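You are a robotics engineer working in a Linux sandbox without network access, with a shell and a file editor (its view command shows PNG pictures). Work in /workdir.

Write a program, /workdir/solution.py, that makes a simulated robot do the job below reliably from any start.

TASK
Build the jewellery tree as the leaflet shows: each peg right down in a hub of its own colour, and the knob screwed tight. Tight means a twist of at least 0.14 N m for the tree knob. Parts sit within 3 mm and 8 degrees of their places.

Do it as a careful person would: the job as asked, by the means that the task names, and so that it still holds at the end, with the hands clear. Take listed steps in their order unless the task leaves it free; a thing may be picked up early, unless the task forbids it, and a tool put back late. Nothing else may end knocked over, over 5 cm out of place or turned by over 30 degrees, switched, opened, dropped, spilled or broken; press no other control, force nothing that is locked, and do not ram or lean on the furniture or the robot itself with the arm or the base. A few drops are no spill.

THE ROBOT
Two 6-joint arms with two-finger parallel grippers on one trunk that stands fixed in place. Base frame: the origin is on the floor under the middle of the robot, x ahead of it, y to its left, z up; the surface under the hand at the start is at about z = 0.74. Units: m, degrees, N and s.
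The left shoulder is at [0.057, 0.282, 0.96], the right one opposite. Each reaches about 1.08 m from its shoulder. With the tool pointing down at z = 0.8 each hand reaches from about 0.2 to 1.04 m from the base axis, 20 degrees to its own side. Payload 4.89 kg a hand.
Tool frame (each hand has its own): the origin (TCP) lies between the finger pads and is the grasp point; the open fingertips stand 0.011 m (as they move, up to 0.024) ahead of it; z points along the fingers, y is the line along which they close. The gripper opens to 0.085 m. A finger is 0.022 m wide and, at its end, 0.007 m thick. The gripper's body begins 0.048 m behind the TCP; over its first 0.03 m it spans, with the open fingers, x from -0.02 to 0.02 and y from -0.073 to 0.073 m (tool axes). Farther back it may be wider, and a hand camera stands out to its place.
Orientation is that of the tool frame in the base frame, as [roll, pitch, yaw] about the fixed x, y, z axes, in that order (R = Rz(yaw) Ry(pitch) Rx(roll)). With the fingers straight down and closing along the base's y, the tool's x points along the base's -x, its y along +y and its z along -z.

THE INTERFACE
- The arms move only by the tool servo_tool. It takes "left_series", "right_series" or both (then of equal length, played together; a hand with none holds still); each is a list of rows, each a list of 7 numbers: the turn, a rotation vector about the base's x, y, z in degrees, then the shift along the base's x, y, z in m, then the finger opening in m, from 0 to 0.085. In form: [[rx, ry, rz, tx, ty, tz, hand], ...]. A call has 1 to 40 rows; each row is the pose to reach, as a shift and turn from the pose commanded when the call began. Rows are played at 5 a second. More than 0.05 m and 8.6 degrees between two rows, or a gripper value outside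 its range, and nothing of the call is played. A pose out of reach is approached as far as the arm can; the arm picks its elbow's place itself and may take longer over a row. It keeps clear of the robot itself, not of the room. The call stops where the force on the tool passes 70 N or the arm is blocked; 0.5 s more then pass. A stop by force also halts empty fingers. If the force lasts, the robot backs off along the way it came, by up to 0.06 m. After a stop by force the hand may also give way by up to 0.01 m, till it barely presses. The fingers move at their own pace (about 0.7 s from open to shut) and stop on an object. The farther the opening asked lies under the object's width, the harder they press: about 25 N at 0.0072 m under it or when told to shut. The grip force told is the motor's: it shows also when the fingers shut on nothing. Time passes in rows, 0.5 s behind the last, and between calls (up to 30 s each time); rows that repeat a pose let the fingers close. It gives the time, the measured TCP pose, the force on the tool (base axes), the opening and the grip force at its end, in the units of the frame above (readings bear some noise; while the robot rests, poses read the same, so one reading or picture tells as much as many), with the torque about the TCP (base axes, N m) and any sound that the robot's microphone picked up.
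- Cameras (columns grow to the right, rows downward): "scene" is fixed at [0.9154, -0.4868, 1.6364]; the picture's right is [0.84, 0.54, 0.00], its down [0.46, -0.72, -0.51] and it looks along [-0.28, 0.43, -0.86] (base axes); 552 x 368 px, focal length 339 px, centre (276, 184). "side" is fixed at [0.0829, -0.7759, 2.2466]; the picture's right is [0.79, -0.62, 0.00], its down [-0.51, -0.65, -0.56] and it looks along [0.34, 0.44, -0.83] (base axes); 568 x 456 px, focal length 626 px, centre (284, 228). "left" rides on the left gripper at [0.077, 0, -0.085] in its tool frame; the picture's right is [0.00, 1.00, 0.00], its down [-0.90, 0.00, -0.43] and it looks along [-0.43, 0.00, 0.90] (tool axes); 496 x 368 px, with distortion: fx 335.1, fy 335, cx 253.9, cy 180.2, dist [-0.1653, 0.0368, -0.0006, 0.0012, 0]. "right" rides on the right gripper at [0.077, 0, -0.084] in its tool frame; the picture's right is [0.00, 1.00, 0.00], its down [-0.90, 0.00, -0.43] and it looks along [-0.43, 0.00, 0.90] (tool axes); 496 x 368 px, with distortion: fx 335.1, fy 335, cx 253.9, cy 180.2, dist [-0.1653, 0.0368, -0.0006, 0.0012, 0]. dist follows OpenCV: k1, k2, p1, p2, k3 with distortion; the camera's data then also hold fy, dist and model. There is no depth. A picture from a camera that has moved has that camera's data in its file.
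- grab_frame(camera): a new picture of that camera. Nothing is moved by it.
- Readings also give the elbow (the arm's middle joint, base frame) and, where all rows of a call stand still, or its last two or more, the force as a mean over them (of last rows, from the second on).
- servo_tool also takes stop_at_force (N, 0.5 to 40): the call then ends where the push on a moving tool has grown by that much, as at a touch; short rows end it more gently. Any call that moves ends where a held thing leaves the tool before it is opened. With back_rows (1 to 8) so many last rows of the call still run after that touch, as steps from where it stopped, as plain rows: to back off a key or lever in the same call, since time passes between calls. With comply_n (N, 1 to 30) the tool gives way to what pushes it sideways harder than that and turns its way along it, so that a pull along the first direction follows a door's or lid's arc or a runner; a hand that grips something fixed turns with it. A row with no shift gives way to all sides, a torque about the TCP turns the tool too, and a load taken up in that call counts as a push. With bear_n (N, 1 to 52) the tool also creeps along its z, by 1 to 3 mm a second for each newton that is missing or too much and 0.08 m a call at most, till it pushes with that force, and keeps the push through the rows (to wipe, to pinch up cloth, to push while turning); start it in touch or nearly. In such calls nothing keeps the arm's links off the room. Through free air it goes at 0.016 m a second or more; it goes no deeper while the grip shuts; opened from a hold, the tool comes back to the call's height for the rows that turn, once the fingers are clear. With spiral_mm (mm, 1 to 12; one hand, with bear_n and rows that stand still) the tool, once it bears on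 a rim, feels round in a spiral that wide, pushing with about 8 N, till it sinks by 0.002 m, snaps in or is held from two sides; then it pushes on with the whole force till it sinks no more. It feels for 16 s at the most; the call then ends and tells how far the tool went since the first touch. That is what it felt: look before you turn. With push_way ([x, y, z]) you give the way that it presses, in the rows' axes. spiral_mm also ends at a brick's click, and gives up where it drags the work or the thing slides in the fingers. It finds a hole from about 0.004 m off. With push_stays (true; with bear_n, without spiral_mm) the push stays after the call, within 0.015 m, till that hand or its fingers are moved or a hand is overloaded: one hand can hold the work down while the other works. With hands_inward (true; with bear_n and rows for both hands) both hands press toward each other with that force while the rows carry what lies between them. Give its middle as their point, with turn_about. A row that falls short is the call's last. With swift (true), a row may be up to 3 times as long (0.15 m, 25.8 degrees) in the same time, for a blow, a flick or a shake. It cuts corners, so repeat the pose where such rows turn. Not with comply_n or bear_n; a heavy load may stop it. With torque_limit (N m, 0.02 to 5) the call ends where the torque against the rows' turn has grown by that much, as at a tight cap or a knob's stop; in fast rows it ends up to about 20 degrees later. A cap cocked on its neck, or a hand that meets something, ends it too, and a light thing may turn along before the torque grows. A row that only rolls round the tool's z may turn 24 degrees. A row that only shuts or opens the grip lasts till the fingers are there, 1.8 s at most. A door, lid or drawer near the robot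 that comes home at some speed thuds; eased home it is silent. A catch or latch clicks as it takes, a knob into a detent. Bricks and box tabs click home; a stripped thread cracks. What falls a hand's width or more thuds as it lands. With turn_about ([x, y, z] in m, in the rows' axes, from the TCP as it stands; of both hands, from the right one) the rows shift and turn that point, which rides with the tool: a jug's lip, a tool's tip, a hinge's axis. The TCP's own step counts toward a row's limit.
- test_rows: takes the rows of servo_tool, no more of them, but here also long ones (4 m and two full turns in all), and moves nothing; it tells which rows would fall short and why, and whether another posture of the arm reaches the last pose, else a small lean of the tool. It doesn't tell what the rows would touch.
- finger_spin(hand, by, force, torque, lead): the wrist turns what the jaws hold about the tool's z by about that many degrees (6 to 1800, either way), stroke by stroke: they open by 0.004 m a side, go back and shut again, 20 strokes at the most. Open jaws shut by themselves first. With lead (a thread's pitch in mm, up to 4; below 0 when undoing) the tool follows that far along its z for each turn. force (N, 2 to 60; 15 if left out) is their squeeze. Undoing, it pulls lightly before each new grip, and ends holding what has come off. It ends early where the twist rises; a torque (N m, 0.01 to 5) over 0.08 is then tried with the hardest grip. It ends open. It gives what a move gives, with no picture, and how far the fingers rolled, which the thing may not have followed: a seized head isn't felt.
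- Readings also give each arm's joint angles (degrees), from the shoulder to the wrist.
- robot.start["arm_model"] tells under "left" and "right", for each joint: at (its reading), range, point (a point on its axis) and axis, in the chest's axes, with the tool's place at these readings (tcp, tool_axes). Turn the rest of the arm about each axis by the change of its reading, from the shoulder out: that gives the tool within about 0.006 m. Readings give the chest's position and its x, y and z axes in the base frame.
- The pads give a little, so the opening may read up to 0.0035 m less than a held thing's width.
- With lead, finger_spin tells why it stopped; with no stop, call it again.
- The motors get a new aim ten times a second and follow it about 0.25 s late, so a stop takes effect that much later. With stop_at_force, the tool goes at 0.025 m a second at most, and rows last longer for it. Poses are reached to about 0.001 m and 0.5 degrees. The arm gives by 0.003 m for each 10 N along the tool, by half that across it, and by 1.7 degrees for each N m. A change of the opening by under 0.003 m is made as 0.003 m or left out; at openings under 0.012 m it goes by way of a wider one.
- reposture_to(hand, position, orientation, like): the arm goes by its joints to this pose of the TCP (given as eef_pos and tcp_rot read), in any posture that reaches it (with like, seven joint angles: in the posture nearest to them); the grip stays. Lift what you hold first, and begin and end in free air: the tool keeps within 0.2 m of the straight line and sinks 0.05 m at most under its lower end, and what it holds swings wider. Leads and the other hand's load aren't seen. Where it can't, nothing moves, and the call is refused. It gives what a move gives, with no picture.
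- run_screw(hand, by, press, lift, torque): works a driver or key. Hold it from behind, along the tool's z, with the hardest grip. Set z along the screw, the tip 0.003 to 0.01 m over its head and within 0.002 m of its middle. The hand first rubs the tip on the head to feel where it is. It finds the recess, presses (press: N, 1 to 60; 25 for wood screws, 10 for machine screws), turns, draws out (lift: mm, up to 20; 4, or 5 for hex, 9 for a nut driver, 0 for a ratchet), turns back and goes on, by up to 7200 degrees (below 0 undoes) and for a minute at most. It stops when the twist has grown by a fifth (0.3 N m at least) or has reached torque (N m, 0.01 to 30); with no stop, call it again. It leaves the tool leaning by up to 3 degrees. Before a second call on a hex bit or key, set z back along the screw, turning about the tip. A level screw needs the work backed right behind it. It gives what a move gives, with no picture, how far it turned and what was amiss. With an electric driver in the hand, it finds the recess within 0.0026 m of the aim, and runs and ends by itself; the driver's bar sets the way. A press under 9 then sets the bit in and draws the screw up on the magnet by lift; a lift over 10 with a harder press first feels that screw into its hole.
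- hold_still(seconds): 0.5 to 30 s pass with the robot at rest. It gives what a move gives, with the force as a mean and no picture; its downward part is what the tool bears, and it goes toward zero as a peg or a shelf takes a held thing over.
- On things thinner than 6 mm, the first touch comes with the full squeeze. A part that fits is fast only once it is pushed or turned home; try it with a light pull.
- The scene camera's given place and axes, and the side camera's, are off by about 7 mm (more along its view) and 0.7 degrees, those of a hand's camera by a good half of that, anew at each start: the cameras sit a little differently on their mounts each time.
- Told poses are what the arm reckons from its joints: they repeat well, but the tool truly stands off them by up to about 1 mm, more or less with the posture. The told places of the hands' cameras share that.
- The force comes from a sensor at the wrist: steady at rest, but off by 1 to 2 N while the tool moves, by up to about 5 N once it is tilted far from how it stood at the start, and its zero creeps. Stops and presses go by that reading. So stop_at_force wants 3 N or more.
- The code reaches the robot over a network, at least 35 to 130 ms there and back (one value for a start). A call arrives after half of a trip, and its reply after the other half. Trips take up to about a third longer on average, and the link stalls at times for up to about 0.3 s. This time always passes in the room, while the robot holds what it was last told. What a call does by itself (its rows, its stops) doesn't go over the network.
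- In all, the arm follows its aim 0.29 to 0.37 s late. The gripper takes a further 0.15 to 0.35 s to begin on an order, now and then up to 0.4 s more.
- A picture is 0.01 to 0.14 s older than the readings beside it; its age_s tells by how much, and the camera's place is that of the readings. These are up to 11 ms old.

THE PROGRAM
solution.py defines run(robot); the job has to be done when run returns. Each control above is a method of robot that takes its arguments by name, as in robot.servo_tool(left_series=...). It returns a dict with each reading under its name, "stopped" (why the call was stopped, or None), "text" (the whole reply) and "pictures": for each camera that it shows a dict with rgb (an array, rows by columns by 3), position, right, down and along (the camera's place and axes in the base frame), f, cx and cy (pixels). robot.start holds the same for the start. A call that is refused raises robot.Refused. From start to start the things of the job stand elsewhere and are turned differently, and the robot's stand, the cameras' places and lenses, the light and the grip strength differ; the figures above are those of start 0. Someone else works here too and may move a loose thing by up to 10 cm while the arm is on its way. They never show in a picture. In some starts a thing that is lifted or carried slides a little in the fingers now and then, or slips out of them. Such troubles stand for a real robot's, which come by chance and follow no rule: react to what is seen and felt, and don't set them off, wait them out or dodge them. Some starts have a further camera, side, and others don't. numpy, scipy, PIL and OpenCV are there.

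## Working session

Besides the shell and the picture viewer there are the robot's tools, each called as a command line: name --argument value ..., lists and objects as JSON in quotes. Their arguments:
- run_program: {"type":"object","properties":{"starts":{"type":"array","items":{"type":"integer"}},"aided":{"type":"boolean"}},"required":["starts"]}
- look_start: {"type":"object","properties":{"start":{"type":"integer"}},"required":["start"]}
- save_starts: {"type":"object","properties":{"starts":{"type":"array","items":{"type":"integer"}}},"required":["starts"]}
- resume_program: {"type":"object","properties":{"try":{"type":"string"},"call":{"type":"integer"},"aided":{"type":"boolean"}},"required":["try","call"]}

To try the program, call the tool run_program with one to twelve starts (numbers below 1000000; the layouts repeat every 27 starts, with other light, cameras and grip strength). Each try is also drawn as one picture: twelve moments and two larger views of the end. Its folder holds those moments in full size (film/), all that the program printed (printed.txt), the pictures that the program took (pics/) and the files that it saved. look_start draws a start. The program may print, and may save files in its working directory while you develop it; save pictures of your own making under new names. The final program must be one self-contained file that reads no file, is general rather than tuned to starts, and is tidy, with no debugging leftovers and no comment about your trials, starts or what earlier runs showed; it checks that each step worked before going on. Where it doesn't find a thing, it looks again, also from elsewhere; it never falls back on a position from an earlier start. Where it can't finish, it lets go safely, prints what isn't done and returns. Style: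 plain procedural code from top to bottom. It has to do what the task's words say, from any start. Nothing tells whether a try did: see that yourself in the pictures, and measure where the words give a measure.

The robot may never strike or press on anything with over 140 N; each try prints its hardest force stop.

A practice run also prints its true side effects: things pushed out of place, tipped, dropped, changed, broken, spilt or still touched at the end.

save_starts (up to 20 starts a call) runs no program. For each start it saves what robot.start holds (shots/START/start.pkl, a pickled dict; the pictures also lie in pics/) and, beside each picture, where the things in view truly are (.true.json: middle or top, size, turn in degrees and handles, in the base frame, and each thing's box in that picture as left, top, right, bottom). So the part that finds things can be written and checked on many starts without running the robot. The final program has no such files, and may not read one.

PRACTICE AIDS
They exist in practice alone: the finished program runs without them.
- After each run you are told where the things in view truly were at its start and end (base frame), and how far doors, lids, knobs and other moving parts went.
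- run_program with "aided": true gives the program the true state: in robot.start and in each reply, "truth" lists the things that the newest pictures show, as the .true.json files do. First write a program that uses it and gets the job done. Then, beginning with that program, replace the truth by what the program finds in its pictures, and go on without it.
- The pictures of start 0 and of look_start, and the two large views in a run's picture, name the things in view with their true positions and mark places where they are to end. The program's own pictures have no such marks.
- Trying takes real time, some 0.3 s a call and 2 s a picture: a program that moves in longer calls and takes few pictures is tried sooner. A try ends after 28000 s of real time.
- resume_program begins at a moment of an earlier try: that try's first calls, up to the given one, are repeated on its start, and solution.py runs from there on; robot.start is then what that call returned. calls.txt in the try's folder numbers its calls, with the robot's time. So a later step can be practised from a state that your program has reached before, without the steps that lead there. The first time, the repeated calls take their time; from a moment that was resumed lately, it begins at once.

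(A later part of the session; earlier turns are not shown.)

```bash
cd /workdir && cat src/p7_looking.py src/p8_planning.py
```

```text
# ---------------------------------------------------------------- looking

CAMERA, CAMERA_DIP = np.array([0.077, 0.0, -0.085]), 25.5       # in the tool frame
OVERVIEWS = ((0.58, -0.38, 0, -15), (0.76, -0.33, 0, -2), (0.74, -0.15, 0, 22), (0.8, -0.04, -70, -10), (0.58, -0.22, 80, -15))
KNOWN_PLACE = np.diag([0.003, 0.003, 0.0005, 0.2, 0.2, 4])


def the(kind):
    return next(t for t in things if t['kind'] == kind)


def loose(kind):
    return [t for t in things if t['kind'] == kind and t['place'] == 'table']


def forget(thing):
    things[:] = [t for t in things if t is not thing]


def viewpoint(target, R, away):
    """The tool pose with these axes whose camera has the target in the middle of its picture."""
    return frame(R, target - R @ (CAMERA + away * turn(Y, -CAMERA_DIP) @ Z))


def overviews(shift):
    """Pictures of the whole table from high above it."""
    views = []
    for hand, (x, y, yaw, pitch) in itertools.product(HANDS, OVERVIEWS):
        R = pointing(yaw, pitch)
        pose = mirrored(hand, frame(R, (*(np.add((x, y), shift) - (R @ CAMERA)[:2]), 1.085)))
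        if not np.isnan(joints_for(hand, pose)).any():
            travel(hand, pose)
            views.append(take_view(hand))
    return views


def first_survey():
    """Calibrates the cameras and finds the leaflet, the racks and all parts."""
    furniture.append(block((0.75, 0, 0.87), (0.35, 0.6, 0.145)))
    views = []
    for shift in ((0, 0), (0.05, 0.07), (-0.06, -0.08)):
        views += overviews(shift)
        unknown = furniture.pop()
        things.clear()
        calibrate(views)
        things.append(leaflet_guess(views))
        for kind in KIT:
            find(views, kind)
            if family(kind) == 'peg':
                add_rack(kind.split()[0])
        if not any(map(missing, KIT)):
            fit(views, [t for t in things if t['kind'] in KIT], ON_TABLE, (3, 2, 2), calibrate=True)
            the('foot')['place'] = 'tree'
            spread = np.concatenate([apply(t['pose'], shape_beads(t['kind'])[:, :3]) for t in things if t['kind'] != 'leaflet'])
            link['worktop'] = cv2.convexHull(np.float32(spread[:, :2]))
            return
        furniture.append(unknown)
    raise Trouble('not found: ' + ', '.join(filter(missing, KIT)))


def survey():
    """Finds the loose parts anew."""
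    views = []
    for shift in ((0, 0), (0.05, 0.07), (-0.06, -0.08)):
        views += overviews(shift)
        things[:] = [t for t in things if t['place'] != 'table' or t['kind'] not in KIT]
        for kind in filter(missing, KIT):
            find(views, kind)
        if not any(map(missing, KIT)):
            return


def move_tree(part, seen):
    """Moves the whole tree so that this part of it stands as seen. A hub turns with its pegs."""
    before = part['pose']
    level = frame(turn(Z, bearing(seen[:3, 0])), (*seen[:2, 3], before[2, 3]))
    for thing in [t for t in things if t['place'] == 'tree']:
        rides = thing is part or part['kind'] in ('foot', thing['kind'].split()[0] + ' hub')
        thing['pose'] = level @ inverse(before) @ thing['pose'] if rides else shifted(thing['pose'], (level - before)[:3, 3])


def measure_tree(views, part):
    """Measures the foot or a hub from close by."""
    before = part['pose']
    slack = np.diag([0.005, 0.005, 0.001, 0.1, 0.1, 0.2] if part['kind'] == 'foot' else [0.005, 0.005, 0.001, 0.5, 0.5, 4])
    fit(views, [part], slack, (14, 9, 6, 4, 2.5, 2))
    seen, score = part['pose'], agreement(views, part)
    note('tree', part['kind'], (seen - before)[:3, 3] * 1000, turn_of(seen[:3, :3] @ before[:3, :3].T), score, view=views, show=[part])
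    part['pose'] = before
    move_tree(part, shifted(seen, (middle({**part, 'pose': seen}) - seen[:3, 3]) * (1, 1, 0)))
    if part['kind'] != 'foot':
        part['pose'] = seen


def measure_peg(views, peg):
    hub = anchor_for(peg['kind'])
    seat = hub['pose'] @ socket(peg['kind'].split()[0], peg['slot'])
    peg['pose'] = shifted(seat, -SOCKET_DEPTH * seat[:3, 2])
    slack = np.zeros((6, 5))
    slack[:3, :3], slack[3:, 3:] = seat[:3, :3] * (0.0005, 0.0005, 0.005), seat[:3, :2] * 1
    fit_well(views, peg, slack)
    note('peg', (inverse(seat) @ peg['pose'])[:3, 3] * 1000, turn_of((inverse(seat) @ peg['pose'])[:3, :3]), agreement(views, peg), view=views, show=[peg])


def measure_rod():
    """Looks straight down on the rod, for its place and the turn of its square."""
    foot = the('foot')
    for _ in range(4):
        top = apply(foot['pose'], (0, 0, ROD_TOP))
        poses = np.array([viewpoint(top, pointing(yaw, -CAMERA_DIP), 0.14) for yaw in range(-180, 180, 30)])
        costs = {hand: strain(hand, poses[:, None], arms[hand]['gap']) + 0.3 * (hand != link['busy']) for hand in HANDS}
        hand = min(HANDS, key=lambda h: costs[h].min())
        travel(hand, poses[costs[hand].argmin()])
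        view, before = take_view(hand), foot['pose']
        fit([view], [foot], np.diag([0.01, 0.01, 0.0005, 0.1, 0.1, 0.1]), (12, 8, 5, 3, 2, 2))
        start, trials = foot['pose'], []
        for spin in range(-45, 45, 15):
            foot['pose'] = start @ frame(turn(Z, spin))
            fit([view], [foot], np.diag([0.002, 0.002, 0.0005, 0.1, 0.1, 15]), (4, 3, 2, 2))
            trials.append((agreement([view], foot), foot['pose']))
        (score, _, _), seen = max(trials, key=lambda trial: trial[0][1])
        foot['pose'] = seen
        note('rod', hand, seen[:2, 3], bearing(seen[:3, 0]), score, [(t[0][1], bearing(t[1][:3, 0])) for t in trials], view=view, show=[foot])
        foot['pose'] = before
        if score > 0.5:
            move_tree(foot, frame(seen[:3, :3], apply(seen, (0, 0, ROD_SHOULDER))))
            if norm((foot['pose'] - before)[:2, 3]) < 0.008:
                return
        for guess in foot_guess(view) if score <= 0.5 else ():
            move_tree(foot, frame(before[:3, :3], guess['pose'][:3, 3]))
    raise Trouble('the foot is not to be seen')


def measure_held(views, hand):
    """Measures how the part really sits in the fingers, working in the tool's frame."""
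    held = arms[hand]['held']
    views = [{**view, 'told': inverse(view['tool']) @ view['told'], 'tool': np.eye(4)} for view in views]
    held['pose'] = before = held['in hand']
    slack = np.c_[np.diag([0.002, 0.001, 0.002, 0.5, 3, 0.5]), np.r_[0, 0, 0, 2 * before[:3, 2]]]
    score = fit_well(views, held, slack, 0.6 if held['kind'] == 'dish' else 0.85)
    note('held', held['kind'], (held['pose'] - before)[:3, 3] * 1000, turn_of(held['pose'][:3, :3] @ before[:3, :3].T), agreement(views, held), view=views, show=[held])
    held['in hand'], held['pose'] = held['pose'], arms[hand]['pose'] @ held['pose']
    return score


def still_there(view, thing):
    """Refits a loose thing. Where it has been moved, searches the picture for it."""
    before = thing['pose']
    fit([view], [thing], KNOWN_PLACE, (10, 6, 4, 2.5, 2))
    score = rate([view], thing)
    note('look', thing['kind'], (thing['pose'] - before)[:3, 3] * 1000, turn_of(thing['pose'][:3, :3] @ before[:3, :3].T), score, view=view, show=[thing])
    if score > 0.55:
        return norm((thing['pose'] - before)[:3, 3]) < 0.008
    forget(thing)
    find([view], thing['kind'])
    return False
# ---------------------------------------------------------------- choosing grips and places

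WIDTH = dict(foot=0.01, dish=0.0245, spacer=0.0205, hub=0.039, peg=0.01, knob=0.027)        # between the pads
LOOSE_GAP = dict(foot=0.04, dish=0.044, spacer=0.04, hub=0.072, peg=0.028, knob=0.046)
HOVER, FOOT_LIFT = 0.075, 0.055

# A grip: the fingers' tilt from the part's axis, whether the camera is toward the part's upper end, how far the
# fingertips reach past the axis and their height along it (on a peg, from its middle), and a cost.
# A cost of None marks a grip that is only good for shifting the part to a handier place.
GRIPS = dict(
    foot=[(48, False, 0.008, 0.195, 0), (36, False, 0.008, 0.215, 0.3), (62, False, 0.008, 0.195, 0.3)],
    dish=[(45, False, 0.008, 0.017, 0), (36, False, 0.008, 0.0155, 0.3), (20, False, 0.004, 0.013, None), (0, False, 0, 0.01, None),
          (30, True, 0.006, 0.015, None)],
    spacer=[(45, False, 0.008, 0.018, 0), (36, False, 0.008, 0.018, 0.3), (52, False, 0.007, 0.023, 0.4), (45, False, 0, 0.015, 0.8),
            (0, False, 0, 0.014, None), (20, False, 0.004, 0.016, None), (35, True, 0.007, 0.018, None), (90, False, 0.007, 0.02, None)],
    hub=[(45, False, 0.008, 0.022, 0), (36, False, 0.008, 0.02, 0.3), (52, False, 0.007, 0.023, 0.4),
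         (0, False, 0, 0.014, None), (20, False, 0.004, 0.017, None), (35, True, 0.007, 0.02, None), (90, False, 0.01, 0.017, None),
         (135, False, 0.008, 0.017, None), (135, True, 0.008, 0.017, None), (180, False, 0, 0.024, None)],
    knob=[(0, False, 0, 0.004, 0), (25, False, 0.004, 0.008, None), (45, False, 0.003, 0.011, None), (40, True, 0.003, 0.011, None)],
    peg=[(48, True, 0.0006, -0.007, 0), (41, True, -0.0005, -0.005, 0.25), (57, True, 0.002, -0.007, 0.35),
         (48, True, -0.003, -0.006, 1.2), (60, True, -0.0013, -0.007, 1.4),
         *[(tilt, flip, reach, along, None) for flip in (True, False)
           for tilt, reach, along in ((90, 0.007, 0), (90, 0.004, 0), (70, 0.004, -0.005), (115, 0.003, 0.006), (120, -0.0013, 0.006))]])


def grip_pose(kind, grip, spin=None):
    """The tool's pose in the part's frame, with the fingers coming from the bearing spin."""
    tilt, flip, reach, height, _ = grip
    spin = spins(kind)[0] if spin is None else spin
    R = pointing(spin, tilt) @ turn(Z, 180 * flip)
    height += bounds(kind)[0][2] * (family(kind) == 'peg')
    return frame(R, reach * heading(spin) + height * Z - fingertip(WIDTH[family(kind)]) * R[:, 2])


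def spins(kind, pose=np.eye(4)):
    """The bearings about a part's axis from which it may be taken."""
    if family(kind) in ('hub', 'foot'):
        return np.arange(0, 360, 90) + SOCKET_BEARING.get(kind.split()[0], 45) - 45
    if abs(pose[2, 2]) > 0.7:
        return np.arange(0, 360, 15)
    return bearing(-pose[2, :3]) + np.array([0, -15, 15, -30, 30])


def backed(tool, by):
    """A pose drawn back from a grip, partly along the fingers and partly upward."""
    return shifted(tool, by * unit(Z - tool[..., :3, 2]))


def strain(hand, ways, gap, load=None, skip=()):
    """A cost for each series of poses: high near other things and near the joints' limits, infinite beyond."""
    joints = joints_for(hand, ways).reshape(len(ways), -1, 6)
    joints[np.isnan(joints).any((1, 2))] = np.nan
    room = clearance(hand, joints, gap, load, skip).reshape(len(ways), -1)
    margin = np.minimum(joints - JOINT_LOW, JOINT_HIGH - joints).min(1)
    cost = (0.004 / (room.clip(0) + 0.001)).mean(1) + ((1 - margin / 25).clip(0) ** 2).sum(1)
    return np.where(room.min(1) > 0.0008, cost, np.inf)


def best_take(hand, thing, grip):
    """The cheapest way to use a grip on a thing where it lies: cost, the thing's pose, the tool's pose in it."""
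    kind, poses = thing['kind'], [thing['pose']]
    if kind == 'spacer':
        poses.append(thing['pose'] @ frame(turn(Y, 180), HEIGHT[kind] * Z))
    options = [(pose, grip_pose(kind, grip, spin)) for pose in poses for spin in spins(kind, pose)]
    tools = np.array([pose @ own for pose, own in options])
    ways = np.stack([backed(tools, by) for by in (0, 0.012, 0.035, HOVER)] + [shifted(tools, 0.04 * Z)], 1)
    cost = strain(hand, ways, LOOSE_GAP[family(kind)], skip=[thing] if kind == 'dish' else [])      # the dish is hollow
    cost += 0.6 * np.abs(tools[:, 2, 1]) + 0.1 * np.abs(tools[:, 1, 1] - 1)
    closed = np.flatnonzero(np.isfinite(cost))
    cost[closed[clearance(hand, joints_for(hand, tools[closed]), WIDTH[family(kind)], skip=[thing]) < 0.0008]] = np.inf
    return (cost.min(), *options[cost.argmin()])


def stack_top():
    return sum(HEIGHT.get(family(t['kind']), 0) for t in things if t['place'] == 'tree')


def seat_for(kind, slot, spin, anchor):
    """Where a part is to end. The anchor is the pose of its hub for a peg, else that of the foot."""
    if family(kind) == 'peg':
        return anchor @ socket(kind.split()[0], slot) @ frame(turn(Z, spin), -SOCKET_DEPTH * Z)
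    return anchor @ frame(turn(Z, spin), stack_top() * Z)


def anchor_for(kind):
    return the(kind.split()[0] + ' hub' if family(kind) == 'peg' else 'foot')


def entrance(kind, seat):
    """The shift from a part's seat back to where it is just clear of the socket or the rod."""
    return (SOCKET_DEPTH + 0.003) * seat[:3, 2] if family(kind) == 'peg' else (TABLE + ROD_TOP + 0.004 - seat[2, 3]) * Z


def sighting_poses(kind, tool):
    """Poses beside the entrance from which the camera sees past the fingers."""
    aside, up = (0.06, 0.05) if family(kind) in ('peg', 'knob') else (0.03, 0.025)
    return [shifted(tool, up * Z + side * aside * tool[:3, 1]) for side in (-1, 1)]


def best_seat(hand, kind, in_hand, avoid=()):
    """The cheapest way to bring a part that sits so in the hand to its place: cost, socket and spin."""
    anchor = anchor_for(kind)['pose']
    if family(kind) == 'peg':
        taken_slots = [t['slot'] for t in things if t['kind'] == kind and t['place'] == 'tree']
        level = bearing(-inverse(in_hand)[:3, 2] * (-1, -1, 0))
        options = [(slot, roll - level) for slot in range(4) if slot not in taken_slots for roll in (0, -12, 12, -25, 25, -40, 40, -55, 55)]
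    else:
        options = [(0, spin) for spin in range(0, 360, 90 if family(kind) == 'hub' else 15)]
    ways = []
    for slot, spin in options:
        seat = seat_for(kind, slot, spin, anchor)
        tool, way = seat @ inverse(in_hand), entrance(kind, seat)
        ways.append([*(shifted(tool, f * way) for f in (0, 0.2, 0.5, 1)), *sighting_poses(kind, shifted(tool, way)),
                     backed(tool, 0.03), backed(tool, HOVER)])
    ways = np.array(ways)
    cost = strain(hand, ways, LOOSE_GAP[family(kind)]) + 0.5 * np.abs(ways[:, 0, 2, 1])
    cost += [1.5 * sum(slot == s and abs((spin - a + 180) % 360 - 180) < 8 for s, a in avoid) for slot, spin in options]
    return (cost.min(), *options[cost.argmin()])


def useful_grips(kind):
    """The hands and grips with which a part can be brought to its place, the cheapest first."""
    found = [(grip[4] + best_seat(hand, kind, inverse(grip_pose(kind, grip)))[0], hand, grip)
             for hand in HANDS for grip in GRIPS[family(kind)] if grip[4] is not None]
    return sorted([f for f in found if f[0] < np.inf], key=lambda f: f[0])


def best_fetch(candidates, useful):
    """The cheapest take of one of these things with one of the useful grips: hand, thing, its pose, the tool's in it."""
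    best = (np.inf, None)
    for cost, hand, grip in useful:
        for thing in candidates if cost < best[0] else ():
            extra, pose, own = best_take(hand, thing, grip)
            best = min(best, (cost + extra, (hand, thing, pose, own)), key=lambda b: b[0])
    return best[1]


def free_spots(skip):
    """Spots on the table between the things, with their distances to the nearest thing other than skip."""
    spots = GRID[::10, ::10].reshape(-1, 2)
    spots = spots[[cv2.pointPolygonTest(link['worktop'], (float(x), float(y)), True) > -0.001 for x, y in spots]]
    others = np.concatenate([apply(t['pose'], shape_beads(t['kind'])[::3, :3]) for t in things if t is not skip and t['place'] not in HANDS])
    return spots, cKDTree(others[:, :2]).query(spots)[0]


def resting_places(thing):
    """Poses in which a part could be put down: a peg in a free notch of a rack, anything on a free spot."""
    kind, places = thing['kind'], []
    if family(kind) == 'peg':
        pegs = [middle(t) for t in things if family(t['kind']) == 'peg']
        for rack, y in itertools.product([t for t in things if family(t['kind']) == 'rack'], RACK_NOTCHES):
            place = rack['pose'] @ frame(turn(Y, 90), (-PEG_LENGTH[kind.split()[0]] / 2, y, RACK_HEIGHT))
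            fits = 0.44 * PEG_LENGTH[rack['kind'].split()[0]] + 0.035 < PEG_LENGTH[kind.split()[0]]
            if fits and min(norm(apply(rack['pose'], (0, y, RACK_HEIGHT)) - p) for p in pegs) > 0.025:
                places.append(place)
    spots, room = free_spots(thing)
    worth = np.minimum(room, 0.13) - 0.12 * norm(spots - middle(thing)[:2], axis=1) - 0.3 * (spots[:, 0] - 0.72).clip(0)
    ways = [T for T, _ in rests(kind) if T[2, 2] > -0.5][family(kind) == 'peg':]
    for _ in range(5):
        spot = spots[worth.argmax()]
        worth[norm(spots - spot, axis=1) < 0.07] = -np.inf
        for T in ways:
            yaws = (0, 45) if T[2, 2] > 0.9 else (0, -45, 45, -90, 90, 180)
            centred = shifted(T, -apply(T, bounds(kind)[0]) * (1, 1, 0))
            places += [frame(turn(Z, yaw), (*spot, 0)) @ centred for yaw in yaws]
    return places


def best_shift(thing, places, useful=None):
    """How to take a thing and where to put it so that a useful grip can follow: the take, and the new pose."""
    takes = [(*best_take(hand, thing, grip), hand, grip) for hand in HANDS for grip in GRIPS[family(thing['kind'])]]
    takes = sorted([t for t in takes if t[0] < np.inf], key=lambda t: t[0])
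    here = thing['pose']
    try:
        for thing['pose'] in places if takes else ():
            if useful is None or best_fetch([thing], useful):
                for _, pose, own, hand, grip in takes:
                    cost, there, own_there = best_take(hand, thing, grip)
                    if cost < np.inf:
                        return (hand, thing, pose, own), there @ own_there @ inverse(own)
    finally:
        thing['pose'] = here
    return None


def building_sites():
    """Poses for the foot that both arms reach and that leave room around it; none where it stands well."""
    foot = the('foot')
    spots, room = free_spots(foot)
    spots = np.r_[[foot['pose'][:2, 3]], spots]
    others = np.concatenate([apply(t['pose'], shape_beads(t['kind'])[::3, :3]) for t in things if t is not foot])
    room = np.r_[cKDTree(others[:, :2]).query(spots[0])[0], room]
    far = np.hypot(spots[:, 0] - SHOULDER[0], np.abs(spots[:, 1]) - SHOULDER[1])
    worth = np.minimum(room, 0.13) - 1.0 * (far - 0.78).clip(0) - 0.03 * norm(spots - spots[0], axis=1)
    worth[0] += 0.03
    worth[1:][(room[1:] < FOOT_RADIUS + 0.012) | (spots[1:, 0] < link['worktop'][..., 0].min() + 0.04)] = -np.inf
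    order = [k for k in np.argsort(-worth)[:8] if worth[k] > worth[0]]
    return [frame(foot['pose'][:3, :3], (*spots[k], TABLE)) for k in order]


def best_foot_move():
    """The hand, its pose in the foot's frame and the site for moving the foot; None where it can stay."""
    foot = the('foot')
    here = foot['pose']
    for site in building_sites():
        options = []
        for hand, grip, spin, swing in itertools.product(HANDS, GRIPS['foot'], spins('foot'), (0, -20, 20)):
            own, there = grip_pose('foot', grip, spin), site @ frame(turn(Z, swing))
            ends = [backed(T @ own, by) for T in (here, there) for by in (0, HOVER)]
            carry = shifted(np.r_[[here @ own], between(here @ own, there @ own, 5)], FOOT_LIFT * Z)
            cost = strain(hand, np.array([[*ends, *carry]]), LOOSE_GAP['foot'], skip=[foot])[0]
            options.append((cost + grip[4] + 0.01 * abs(swing), hand, own, there))
        cost, *move = min(options, key=lambda option: option[0])
        if cost < np.inf:
            return move
    return None
```

```bash
cd /workdir && cat src/p9a_actions.py src/p9b_main.py dev/note.py dev/load.py dev/see.py dev/dry.py
```

```text
# ---------------------------------------------------------------- handling parts

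SIDE_STIFFNESS = 5000.0         # N/m, of the arm
THREAD_STOPS = (0.01, 0.015, 0.02, 0.03, 0.08, 0.16)     # under the rod's top


def rest_force(hand):
    play(hand, [arms[hand]['pose']] * 3)
    return arms[hand]['force']


def let_go(hand, place, pose):
    """Opens the fingers on a part that now rests so, and draws the hand back."""
    part, arms[hand]['held'] = arms[hand]['held'], None
    part.update(place=place, pose=pose)
    set_fingers(hand, LOOSE_GAP[family(part['kind'])])
    glide(hand, backed(arms[hand]['pose'], HOVER), 0.012)


def pick(hand, thing, pose, own):
    """Takes a thing off the table, unless a last look shows that it has been moved."""
    arm, sort = arms[hand], family(thing['kind'])
    thing['pose'] = pose
    arm['opening'] = LOOSE_GAP[sort]
    travel(hand, backed(pose @ own, HOVER))
    if not still_there(take_view(hand), thing):
        return False
    tool = thing['pose'] @ own
    glide(hand, backed(tool, 0.03), 0.015)
    blocked = glide(hand, tool, 0.005, stop_at_force=6)
    if not blocked:
        settle_at(hand, tool, 0.0008)
        off = inverse(arm['pose']) @ tool
        set_fingers(hand, link.get('shut', 0.0))
    note('grip', thing['kind'], hand, blocked, arm['gap'], arm['force'], arm['squeeze'], link.get('shut'), own[:3, 3] * 1000, own[:3, 2])
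    if blocked or abs(arm['gap'] - WIDTH[sort]) > 0.004:
        set_fingers(hand, LOOSE_GAP[sort])
        glide(hand, backed(tool, HOVER))
        raise Trouble(f'no good grip on the {thing["kind"]}')
    thing.update({'place': hand, 'in hand': nudge(np.r_[off[:3, 3] * (1, 0, 1), turn_of(off[:3, :3]) * Y]) @ inverse(own)})
    arm['held'] = thing
    glide(hand, shifted(tool, 0.04 * Z), 0.008)
    return True


def put_down(hand, pose):
    part = arms[hand]['held']
    tool = pose @ inverse(part['in hand'])
    travel(hand, shifted(tool, 0.04 * Z))
    glide(hand, shifted(tool, 0.008 * Z), rest=2)
    glide(hand, shifted(tool, -0.002 * Z), 0.001, stop_at_force=4)
    note('put', part['kind'], (arms[hand]['pose'] - tool)[:3, 3] * 1000, arms[hand]['force'])
    let_go(hand, 'table', pose)


def fetch(kind):
    """Takes a part so that it can be brought to its place, shifting it first if need be. Gives the hand."""
    for _ in range(8):
        if not loose(kind):
            survey()
        useful = useful_grips(kind)
        take = best_fetch(loose(kind), useful)
        if take:
            if pick(*take):
                return take[0]
            continue
        take, place = next(filter(None, (best_shift(t, resting_places(t), useful) for t in loose(kind))), (None, None))
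        if not take:
            break
        if pick(*take):
            put_down(take[0], place)
    raise Trouble(f'no {kind} can be taken')


def move_foot(hand, own, site):
    """Carries the foot upright by its rod, just over the parts."""
    foot = the('foot')
    set_fingers(hand, LOOSE_GAP['foot'])
    travel(hand, backed(foot['pose'] @ own, HOVER))
    views = [take_view(hand)]
    tool = foot['pose'] @ own
    glide(hand, backed(tool, 0.03), 0.015)
    if glide(hand, tool, 0.005, stop_at_force=4):
        glide(hand, backed(tool, HOVER))
        raise Trouble('the hand met the rod')
    set_fingers(hand, 0.0)
    foot.update({'place': hand, 'in hand': inverse(own)})
    arms[hand]['held'] = foot
    glide(hand, shifted(tool, FOOT_LIFT * Z), 0.006, rest=1)
    glide(hand, shifted(site @ own, FOOT_LIFT * Z), 0.01, rest=2)
    glide(hand, shifted(site @ own, 0.01 * Z), 0.006, rest=2)
    glide(hand, shifted(site @ own, -0.005 * Z), 0.001, stop_at_force=8)
    note('foot down', (arms[hand]['pose'] - site @ own)[:3, 3] * 1000, arms[hand]['force'])
    let_go(hand, 'tree', site)


def line_up(hand):
    """Measures the held part and its seat from two sides, then brings it to the entrance. Gives socket and seat."""
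    part = arms[hand]['held']
    kind, anchor = part['kind'], anchor_for(part['kind'])
    cost, slot, spin = best_seat(hand, kind, part['in hand'])
    if cost == np.inf:
        raise Trouble(f'the {kind} cannot reach its place as it is held')

    def entry():
        seat = seat_for(kind, slot, spin, anchor['pose'])
        return shifted(seat @ inverse(part['in hand']), entrance(kind, seat)), seat

    views = []
    for pose in sorted(sighting_poses(kind, entry()[0]), key=lambda T: norm((T - arms[hand]['pose'])[:3, 3])):
        travel(hand, pose)
        views.append(take_view(hand))
    measure_held(views[::-1], hand)
    measure_tree(views, the('yellow hub') if kind == 'knob' else anchor)
    tool, seat = entry()
    travel(hand, shifted(tool, 0.012 * seat[:3, 2]))
    settle_at(hand, tool, 0.0004)
    note('entry', kind, hand, slot, spin, cost, view=take_view(hand), show=[part, anchor])
    return slot, seat


def thread(hand):
    """Lowers the held part down the rod onto the stack, giving way to the rod's push from the side."""
    arm, part = arms[hand], arms[hand]['held']
    _, seat = line_up(hand)
    entry, zero = arm['pose'], rest_force(hand)
    tool, drop = seat @ inverse(part['in hand']), TABLE + ROD_TOP - seat[2, 3]
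    for depth in [d for d in THREAD_STOPS if d < drop - 0.008] + [drop - 0.005]:
        stuck = glide(hand, shifted(tool, (drop - depth) * Z), 0.005, rest=2, stop_at_force=10)
        push = (rest_force(hand) if stuck else arm['force']) - zero
        note('thread', depth, stuck, (arm['pose'] - tool)[:3, 3] * 1000, push)
        if stuck:
            glide(hand, shifted(arm['pose'], (entry - arm['pose'])[2, 3] * Z + 0.01 * Z), 0.005)
            raise Trouble(f'the {part["kind"]} caught on the rod')
        tool[:2, 3] = arm['pose'][:2, 3] + push[:2] / SIDE_STIFFNESS
    landed = glide(hand, shifted(tool, -0.005 * Z), 0.001, stop_at_force=5)
    note('landed', landed, (arm['pose'] - tool)[:3, 3] * 1000, arm['force'] - zero)
    let_go(hand, 'tree', seat)


def relieve(hand, zero):
    """Gives way until the tool bears next to nothing."""
    for _ in range(6):
        push = arms[hand]['force'] - zero
        if norm(push) < 1.5:
            return
        play(hand, [shifted(arms[hand]['pose'], push / 3500)] * 4)


def press(hand):
    """Pushes the held peg down its socket."""
    arm, peg = arms[hand], arms[hand]['held']
    slot, seat = line_up(hand)
    zero, tool, inward = rest_force(hand), seat @ inverse(peg['in hand']), -seat[:3, 2]
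    mouth = shifted(tool, -SOCKET_DEPTH * inward)
    across = np.c_[unit(np.cross(Z, inward)), unit(np.cross(inward, np.cross(Z, inward))), -inward]
    depth, log = -0.002, []
    for _ in range(40):
        play(hand, [shifted(mouth, (depth + (0.0015 if depth < 0.003 else 0.0025)) * inward)] * 3)
        depth, push = (arm['pose'] - mouth)[:3, 3] @ inward, (arm['force'] - zero) @ across
        log.append('%.1f:%.0f,%.0f,%.1f' % (depth * 1000, *push) + tilt())
        if depth > SOCKET_DEPTH + 0.005 or norm(push) > 26:
            break
    note('press', ' '.join(log), view=take_view(hand), show=[peg])
    relieve(hand, zero)
    note('relieved', (arm['pose'] - tool)[:3, 3] @ across * 1000, (arm['force'] - zero) @ across)
    peg['slot'] = slot
    let_go(hand, 'tree', seat)
    views = []
    for pose in sighting_poses(peg['kind'], shifted(tool, entrance(peg['kind'], seat))):
        travel(hand, pose)
        views.append(take_view(hand))
    measure_tree(views, anchor_for(peg['kind']))
    measure_peg(views, peg)


def screw(hand):
    """Sets the held knob on the stud and turns it tight."""
    arm, knob = arms[hand], arms[hand]['held']
    _, seat = line_up(hand)
    tool = seat @ inverse(knob['in hand'])
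    glide(hand, tool, 0.001, stop_at_force=4)
    note('knob touch', (arm['pose'] - tool)[:3, 3] * 1000, arm['force'], view=take_view(hand), show=[knob])
    arm['held'] = None
    knob.update(place='tree', pose=seat)
    for _ in range(5):
        reply = link['robot'].finger_spin(hand=hand, by=1800, force=15, torque=0.2, lead=1.25)
        take_readings(reply)
        note('spin', (arm['pose'] - tool)[:3, 3] * 1000, arm['force'], arm['gap'], {k: v for k, v in reply.items() if not k.startswith(('left', 'right', 'chest', 'truth', 'text'))}, view=take_view(hand), show=[knob])
        if reply['stopped']:
            break
    set_fingers(hand, LOOSE_GAP['knob'])
    glide(hand, backed(arm['pose'], HOVER), 0.012)


# ---------------------------------------------------------------- the job

STEPS = ['dish'] + [kind for c in TIERS for kind in ['spacer', c + ' hub'] + 4 * [c + ' peg']] + ['knob']


def site_foot():
    measure_rod()
    move = best_foot_move()
    if move:
        move_foot(*move)
        measure_rod()


def add_part(kind):
    hand = next((h for h in HANDS if arms[h]['held']), None) or fetch(kind)
    dict(peg=press, knob=screw).get(family(kind), thread)(hand)


def run(robot):
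    link.update(robot=robot, busy='left')
    for hand in HANDS:
        arms[hand] = {'hand': hand, 'held': None, 'opening': OPEN, 'mount error': np.zeros(6)}
    take_readings(robot.start)
    for hand in HANDS:
        glide(hand, shifted(arms[hand]['pose'], (1.11 - arms[hand]['pose'][2, 3]) * Z), 0.03)
    first_survey()
    note('things', save=True)
    site_foot()
    for kind in STEPS:
        note('step', kind, save=True)
        for attempt in range(4):
            try:
                if kind == 'spacer' and stack_top() > 0.06 and not any(arms[h]['held'] for h in HANDS):
                    measure_rod()
                add_part(kind)
                break
            except Trouble as trouble:
                print(trouble)
        else:
            break
    for hand in HANDS:
        travel(hand, PARKED[hand])


import pickle as _pk
np.set_printoptions(precision=2,suppress=True,linewidth=250)
_N=[0]
def _fmt(a):
    if isinstance(a,(float,np.floating)): return '%.4g'%a
    if isinstance(a,(list,tuple)): return '('+' '.join(_fmt(x) for x in a)+')'
    if isinstance(a,np.ndarray): return '['+' '.join(_fmt(round(float(x),2 if np.abs(a).max()>1.3 else 4)) for x in a.ravel())+']'
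    return str(a)
def _bare(t): return {k:v for k,v in t.items() if k!='view'}
def note(*a,view=None,show=(),save=False):
    tag=''
    if view is not None or save:
        _N[0]+=1; tag='#%03d'%_N[0]
        views=[] if view is None else view if isinstance(view,list) else [view]
        state=dict(things=[_bare(t) for t in things],show=[i for s in show for i,t in enumerate(things) if t is s],link={k:v for k,v in link.items() if k!='robot'},
                   arms={h:{k:(v if k!='held' else None) for k,v in arms[h].items()} for h in HANDS},
                   views=[{k:v for k,v in w.items() if k not in('rgb','planes')} for w in views])
        _pk.dump(state,open('n%03d.pkl'%_N[0],'wb'))
    with open('log.txt','a') as f: f.write(' '.join(_fmt(x) for x in a)+' '+tag+'\n')
_mv=make_view
def make_view(hand,picture):
    v=_mv(hand,picture); v['png']=cv2.imencode('.png',np.asarray(picture['rgb'],np.uint8))[1]; return v
_tr=take_readings
def take_readings(reply):
    _tr(reply); link['calls']=link.get('calls',0)+1; link['time']=reply.get('time_s')
_ti=Trouble.__init__
def _init(self,m): _ti(self,m); note('TROUBLE',m,link.get('time'),save=True)
Trouble.__init__=_init
import glob,pickle,sys,json,time
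sys.path.insert(0,'/workdir')
from mont import mont
for f in sorted(glob.glob('/workdir/src/p*.py')): exec(compile(open(f).read(),f,'exec'))
def reset():
    things.clear(); furniture.clear()
    for h in HANDS: arms[h]={'hand':h,'held':None,'opening':OPEN,'gap':OPEN,'mount error':np.zeros(6),'pose':PARKED[h],'joints':joints_for(h,PARKED[h])[0]}
def load_survey(s):
    reset(); out=[]
    for v in pickle.load(open(glob.glob(f'/workdir/runs/02*_start{s}/survey.pkl')[0],'rb')):
        arms[v['hand']]['pose']=v['tool']; out.append(make_view(v['hand'],v['pic'])); arms[v['hand']]['pose']=PARKED[v['hand']]
    return out
def truth(s):
    T={}
    for f in glob.glob(f'/workdir/shots/{s%27}/pics/*.true.json'):
        for t in json.load(open(f))['things']: T[(t['name'],*t['centre'])]=t
    return list(T.values())
STARTS=sorted(int(d.split('start')[1].split('/')[0]) for d in glob.glob('/workdir/runs/02*/survey.pkl'))
def bgr(v): return np.ascontiguousarray(v['rgb'][:,:,::-1]).astype(np.uint8)
exec(open('/workdir/dev/draw.py').read())
def load_shot(run,name,hand,rname=None):
    d=pickle.load(open(f'/workdir/runs/{run}/{name}.pkl','rb')); pic=d['pictures'][hand]
    import os
    if os.path.exists(f'/workdir/runs/{run}/{name}_r.pkl'):
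        r=pickle.load(open(f'/workdir/runs/{run}/{name}_r.pkl','rb'))
        arms[hand]['pose']=frame(Rotation.from_euler('xyz',r[hand+'_tcp_rot'],degrees=True).as_matrix(),r[hand+'_eef_pos']); arms[hand]['gap']=r[hand+'_finger_gap']
    v=make_view(hand,pic); v['truth']=d.get('truth'); arms[hand]['pose']=PARKED[hand]
    return v
def crop(view,ts,size=60,scale=4,**k):
    im=draw(view,ts,scale,label=False); c=project(view,middle(ts[0]) if 'at' not in k else k['at'])*scale
    return cv2.getRectSubPix(im,(2*size*scale,2*size*scale),(float(c[0]),float(c[1])))
np.set_printoptions(precision=3,suppress=True,linewidth=200)
def note(*a,**k): pass
def rundir(r): return glob.glob(f'/workdir/runs/{r}')[0] if '*' in r or '_' in r else glob.glob(f'/workdir/runs/{r}_*')[0]
def load_note(r,n):
    reset(); d=pickle.load(open(f'{rundir(r)}/n{n:03d}.pkl','rb'))
    things[:]=d['things']; link.update(d['link'])
    for h in HANDS:
        arms[h].update(d['arms'][h]); arms[h]['held']=next((t for t in things if t['place']==h),None)
    views=[]
    for w in d['views']:
        v=make_view(w['hand'],dict(rgb=cv2.imdecode(w['png'],1),right=X,down=Y,along=Z,position=X,f=1,cx=0,cy=0)); v.update(w); views.append(v)
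    return views,[things[i] for i in d['show']]
exec(open('/workdir/dev/load.py').read())
# see.py run n1 n2 ... [-s scale] [-c crop] [-a]
a=sys.argv[1:]; opt=lambda k,d:(float(a.pop(a.index(k)+1)),a.remove(k))[0] if k in a else d
scale,size,cols=opt('-s',1),int(opt('-c',0)),int(opt('-n',3)); every='-a' in a and not a.remove('-a'); ims=[]
for n in a[1:]:
    run=a[0]
    if ':' in n: run,n=n.split(':')
    views,show=load_note(run,int(n))
    for v in views:
        ts=[t for t in things if t['kind'] in KIT] if every else show
        if size: im=crop(v,show,size,int(scale),**({'at':show[0]['pose'][:3,3]} if 'peg' in show[0]['kind'] else {}))
        else: im=draw(v,ts,scale,label=False)
        cv2.putText(im,n,(3,14),0,0.5,(255,255,255),1); ims.append(im)
while len(ims)%cols and len(ims)>cols: ims.append(ims[0]*0)
cv2.imwrite('/workdir/tmp/a.png',np.vstack([np.hstack(ims[i:i+cols]) for i in range(0,len(ims),cols)]))
exec(open('dev/load.py').read())
np.set_printoptions(precision=3,suppress=True,linewidth=200)
def note(*a,**k): pass
stat={}
def play(hand,poses,opening=None,**limits):
    arm=arms[hand]; poses=list(poses)
    if opening is not None: arm['opening']=opening; arm['gap']=opening if opening else stat['w']
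    q=joints_for(hand,poses)
    if np.isnan(q).any(): print('   UNREACHABLE',hand); raise Trouble('unreachable')
    arm['pose'],arm['joints'],arm['force']=poses[-1],q[-1],np.zeros(3); stat['rows']=stat.get('rows',0)+len(poses)
    if arm['held']: arm['held']['pose']=arm['pose']@arm['held']['in hand']
    return False
def take_view(h): return None
def still_there(v,t): stat['w']=WIDTH[family(t['kind'])]; return True
def measure_held(*a): pass
def measure_tree(*a): pass
def measure_peg(*a): pass
def measure_rod():
    foot=the('foot'); top = apply(foot['pose'], (0, 0, ROD_TOP))
    poses = np.array([viewpoint(top, pointing(yaw, -CAMERA_DIP), 0.14) for yaw in range(-180, 180, 30)])
    costs = {hand: strain(hand, poses[:, None], arms[hand]['gap']) + 0.3 * (hand != link['busy']) for hand in HANDS}
    hand = min(HANDS, key=lambda h: costs[h].min())
    travel(hand, poses[costs[hand].argmin()]); stat['w']=0.01
def screw(hand):
    _,seat=line_up(hand); let_go(hand,'tree',seat)
_pd=put_down
def put_down(h,p): out.append('SHIFT'); _pd(h,p)
_bs=best_seat
def best_seat(*a,**k):
    r=_bs(*a,**k); stat['c']=r[0]; return r
for s in ([int(a) for a in sys.argv[1:]] or sorted(int(f.split('/')[-1][:-4]) for f in glob.glob('tmp/things/*.pkl'))):
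    reset(); link['busy']='left'; stat.clear(); t0=time.time(); out=[]
    things[:]=pickle.load(open(f'tmp/things/{s}.pkl','rb'))[0]
    the('foot')['place']='tree'
    spread = np.concatenate([apply(t['pose'], shape_beads(t['kind'])[:, :3]) for t in things if t['kind'] != 'leaflet'])
    link['worktop'] = cv2.convexHull(np.float32(spread[:, :2]))
    p0=the('foot')['pose'][:2,3]
    try:
        site_foot()
        for kind in STEPS:
            add_part(kind); out.append(kind[0]+kind.split()[-1][0]+link['busy'][0].upper()+'%.1f'%stat['c'])
    except Trouble as e: out.append('TROUBLE '+str(e))
    print(s,p0,the('foot')['pose'][:2,3],'%.0fs'%(time.time()-t0),stat['rows'],' '.join(out),flush=True)
```

```bash
cd /workdir && ls runs | tail -12 && ls runs/024_start16 | head -8 && grep -E '^(held|press|peg|TROUBLE|step|relieved)' runs/024_start16/log.txt | cut -c1-420 | head -70
```

```text
021_start1
021_start2
021_start3
021_start7
021_start9
022_start2
023_start2
024_start1
024_start16
024_start4
024_start7
024_start8
calls.txt
film
film.png
log.txt
n001.pkl
n002.pkl
n003.pkl
n004.pkl
step dish #003
held dish [-0.4826 0.4863 -0.6222] [-0.1649 -0.0884 0.1521] (0.9281 0.8054 179) #005
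step spacer #008
held spacer [0 -0.27 -1.79] [-0.1 1.86 0.31] (0.9873 0 194) #010
step teal hub #013
held teal hub [-0.73 1.57 -0.24] [0.6346 -0.9605 0.1035] (0.8679 0.765 172) #015
step teal peg #018
held teal peg [1.09 0.48 -1.55] [-0.0704 0.3597 -0.0657] (0.8794 0.4363 84) #020
press -0.3:-0,0,0.2 0.6:-0,-0,0.2 1.8:-0,0,3.0 2.9:-0,0,4.5 3.8:1,1,5.9 5.8:0,-0,7.5 7.5:0,0,9.2 10.1:1,1,10.2 12.7:1,1,10.1 14.5:1,1,10.3 17.4:2,1,10.4 17.7:2,0,16.0 18.0:2,-0,23.0 20.4:0,-0,25.1 22.1:-2,1,25.1 24.4:-1,1,27.2 #023
relieved [0.08 -0.97 -6.27] [0.5584 1.22 0.364] 
peg [0.22 -0.02 -17.95] [0.1822 0.4787 0.0001] (0.9231 0.4082 109) #025
step teal peg #026
held teal peg [-0.3696 0.0582 -0.8098] [0.1318 0.0329 0.1446] (0.9457 0.443 82) #028
press -0.6:0,0,0.3 0.8:-0,0,0.3 1.9:0,-0,1.4 2.8:-0,-0,3.9 3.4:-0,0,4.2 5.4:1,0,7.0 6.5:1,1,8.9 8.3:1,0,11.3 10.5:0,-1,11.6 12.8:0,-0,11.3 15.1:0,1,11.7 18.1:0,1,11.5 18.7:1,0,14.2 18.8:3,0,20.8 19.9:2,0,23.3 22.4:1,1,24.1 #031
relieved [-0.35 -0.92 -4.21] [-0.4786 0.4249 0.8203] 
peg [0.37 -0.28 -18.07] [0.0341 0.4423 -0.0001] (0.9537 0.4789 108) #033
step teal peg #034
held teal peg [-0.27 -0.88 -2.52] [0.147 -0.0974 0.1761] (0.7994 0.3388 77) #036
press -0.4:-0,0,0.3 1.3:0,0,0.1 1.6:1,-2,2.2 1.6:1,-1,5.2 3.6:2,-0,4.9 5.1:1,-1,7.0 6.7:0,1,9.9 7.7:1,2,10.6 10.6:2,1,10.6 13.2:1,1,11.9 15.7:1,1,11.1 17.9:1,1,12.4 18.2:0,0,17.0 18.5:0,0,22.1 20.2:2,-0,24.3 22.8:1,-0,23.8 #039
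relieved [-0.31 -1.53 -4.49] [0.3671 0.3831 0.5504] 
peg [0.27 -0.04 -17.87] [0.7272 0.3232 0] (0.9182 0.4425 110) #041
step teal peg #042
held teal peg [8.7 -0.05 4.45] [3.22 5.77 -2.54] (0.9713 0 48) #044
press -0.5:0,0,0.5 -0.3:-0,-1,4.0 -0.2:1,0,7.2 -0.1:0,-0,9.9 -0.1:0,0,12.5 -0.1:2,1,15.7 0.1:2,0,18.3 0.3:1,0,20.7 0.7:-0,-0,22.6 2.8:0,-1,21.8 3.0:0,-1,23.4 5.8:-0,-0,23.4 12.4:-0,-0,18.4 12.9:1,-2,19.4 17.6:2,-1,13.4 21.0:1,-1,12.3 21.8:1,-3,15.1 29.4:1,-2,7.4 #047
relieved [0.24 -0.42 -12.1] [0.5474 0.106 0.8702] 
peg [1.08 -0.52 -38.27] [-0.78 -1.97 0.01] (0 0.2876 84) #049
step spacer #050
held spacer [-0.06 -0.23 -1.59] [-0.05 1.91 0.14] (0.9532 0 178) #054
step pink hub #057
held pink hub [-0.7914 0.5925 -0.0254] [0.4838 -0.3288 0.7024] (0.8867 0.8001 180) #059
step spacer #062
held spacer [-0.0353 0.313 -0.572] [-0.0116 0.1174 0.013] (0.9759 0.4823 165) #065
step yellow hub #068
held yellow hub [-0.67 1.69 -0.6] [0.0542 -0.371 0.1981] (0.8796 0.8052 176) #070
step yellow peg #073
held yellow peg [0.9662 -0.8611 -0.9788] [-0.0906 0.462 -0.0774] (0.9828 0.4139 54) #075
press 0.0:0,-0,0.4 1.8:0,0,0.3 2.6:0,0,1.5 3.0:-0,0,3.8 5.0:2,1,5.7 6.8:1,0,7.7 8.2:0,2,10.0 9.4:-0,3,11.8 12.1:1,3,11.6 14.5:-0,2,13.0 17.0:0,2,12.4 18.8:-1,3,12.9 20.1:-1,5,15.0 21.1:-0,6,18.3/t1 21.5:0,8,22.7/t1 21.6:0,11,28.0/t1 #078
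relieved [0.37 -1.74 -1.95] [0.3481 -0.337 1.058] 
peg [0.19 0.1 -17.39] [0.2449 0.4896 0.0001] (0.9156 0.2353 94) #080
step yellow peg #081
held yellow peg [-0.63 1.47 -1.79] [-0.779 0.5062 0.8208] (0.8881 0.4001 70) #083
press -0.5:0,-1,-0.3 1.3:1,-1,-0.8 2.2:0,-1,-1.0 3.9:-0,-1,0.2 6.3:-0,-0,2.0 7.9:-1,-1,3.1 10.0:0,-0,3.6 12.2:2,1,3.4 15.0:1,-0,3.9 17.9:0,-1,3.2 19.6:1,-0,6.1 20.1:1,0,9.3 21.2:2,2,12.6/t1 21.9:1,4,15.7/t1 22.3:2,6,19.3/t1 24.7:-0,7,20.3/t1 #086
relieved [0.9 -3.08 -5.16] [0.58 0.04 1.31] 
peg [-0.06 0.07 -17.13] [0.2089 0.7591 -0] (0.8654 0.2362 94) #088
step yellow peg #089
held yellow peg [-1.69 0.37 -7.78] [0.13 -5.99 0.62] (0.8914 0.3884 62) #091
press -1.1:-0,0,1.2 -0.8:-1,1,4.7 -0.2:-1,1,7.2 0.2:0,2,9.9 0.8:-2,3,12.3 3.1:-0,3,11.8/t1 6.3:-1,2,10.2/t2 9.5:-1,2,9.0/t3 11.9:0,1,9.0/t4 14.7:0,1,7.0/t5 19.1:-0,-1,2.5/t5 21.7:-1,-3,1.8/t5 24.6:0,-3,2.4/t5 #094
relieved [-0.62 -3.76 -4.48] [0.12 -2.61 1.22] 
peg [0.88 0.05 -38.07] [-0.03 -1.79 -0] (0 0.311 62) #096
step yellow peg #097
held yellow peg [0.41 -0.34 -2.23] [-0.2116 0.2547 -0.2197] (0.9819 0.3777 58) #099
press -0.4:-0,0,0.3 0.6:-0,-0,0.4 1.6:-0,-1,2.2 2.6:0,-1,3.9 3.2:1,0,4.8 5.1:2,1,7.2 7.4:1,-0,8.6 8.9:1,1,10.6 11.9:-0,1,9.7 13.7:1,1,10.2 15.9:1,1,10.1 18.3:1,2,11.8 19.1:1,4,15.8/t1 19.5:0,6,19.7/t1 21.2:-0,7,21.3/t1 23.4:-0,7,21.6/t1 #102
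relieved [-0.78 -2.52 -4.04] [-0.1964 -0.1523 0.6897] 
peg [-0.12 -0.13 -17.38] [-0.8 1.31 0.01] (0.7881 0.4446 94) #104
```

View /workdir/start0/pics/000_scene.png

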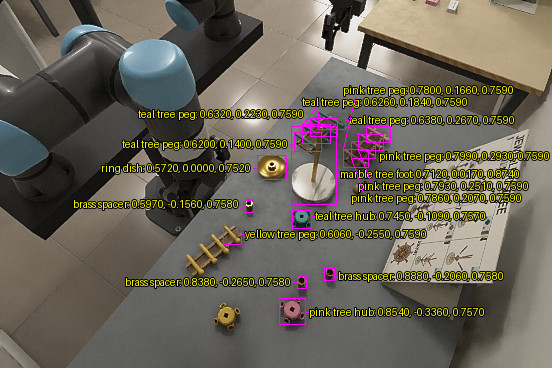

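```bash
cd /workdir && python dev/see.py 024_start16 44 91 024_start7:77 024_start16:20 -s 1 -n 4 && cat dev/draw.py
```

```text
def draw(view,ts,scale=2,col=(0,0,255),label=True):
    im=cv2.resize(bgr(view),None,fx=scale,fy=scale,interpolation=cv2.INTER_CUBIC)
    for t in ts:
        l=outline(view,t)
        if l is None: continue
        for p,o in zip(l['uv'],l['outer']):
            q=(p+0.5)*scale-0.5
            cv2.circle(im,(int(round(q[0]*8)),int(round(q[1]*8))),int(5 if scale<3 else 8),col if o else (255,0,0),-1,cv2.LINE_AA,3)
        if label:
            c=l['uv'].mean(0)*scale
            cv2.putText(im,t['kind'].split()[-1][:3]+' %.2f'%t.get('score',0),(int(c[0])+10,int(c[1])),0,0.4,(255,255,255),1)
    return im
```

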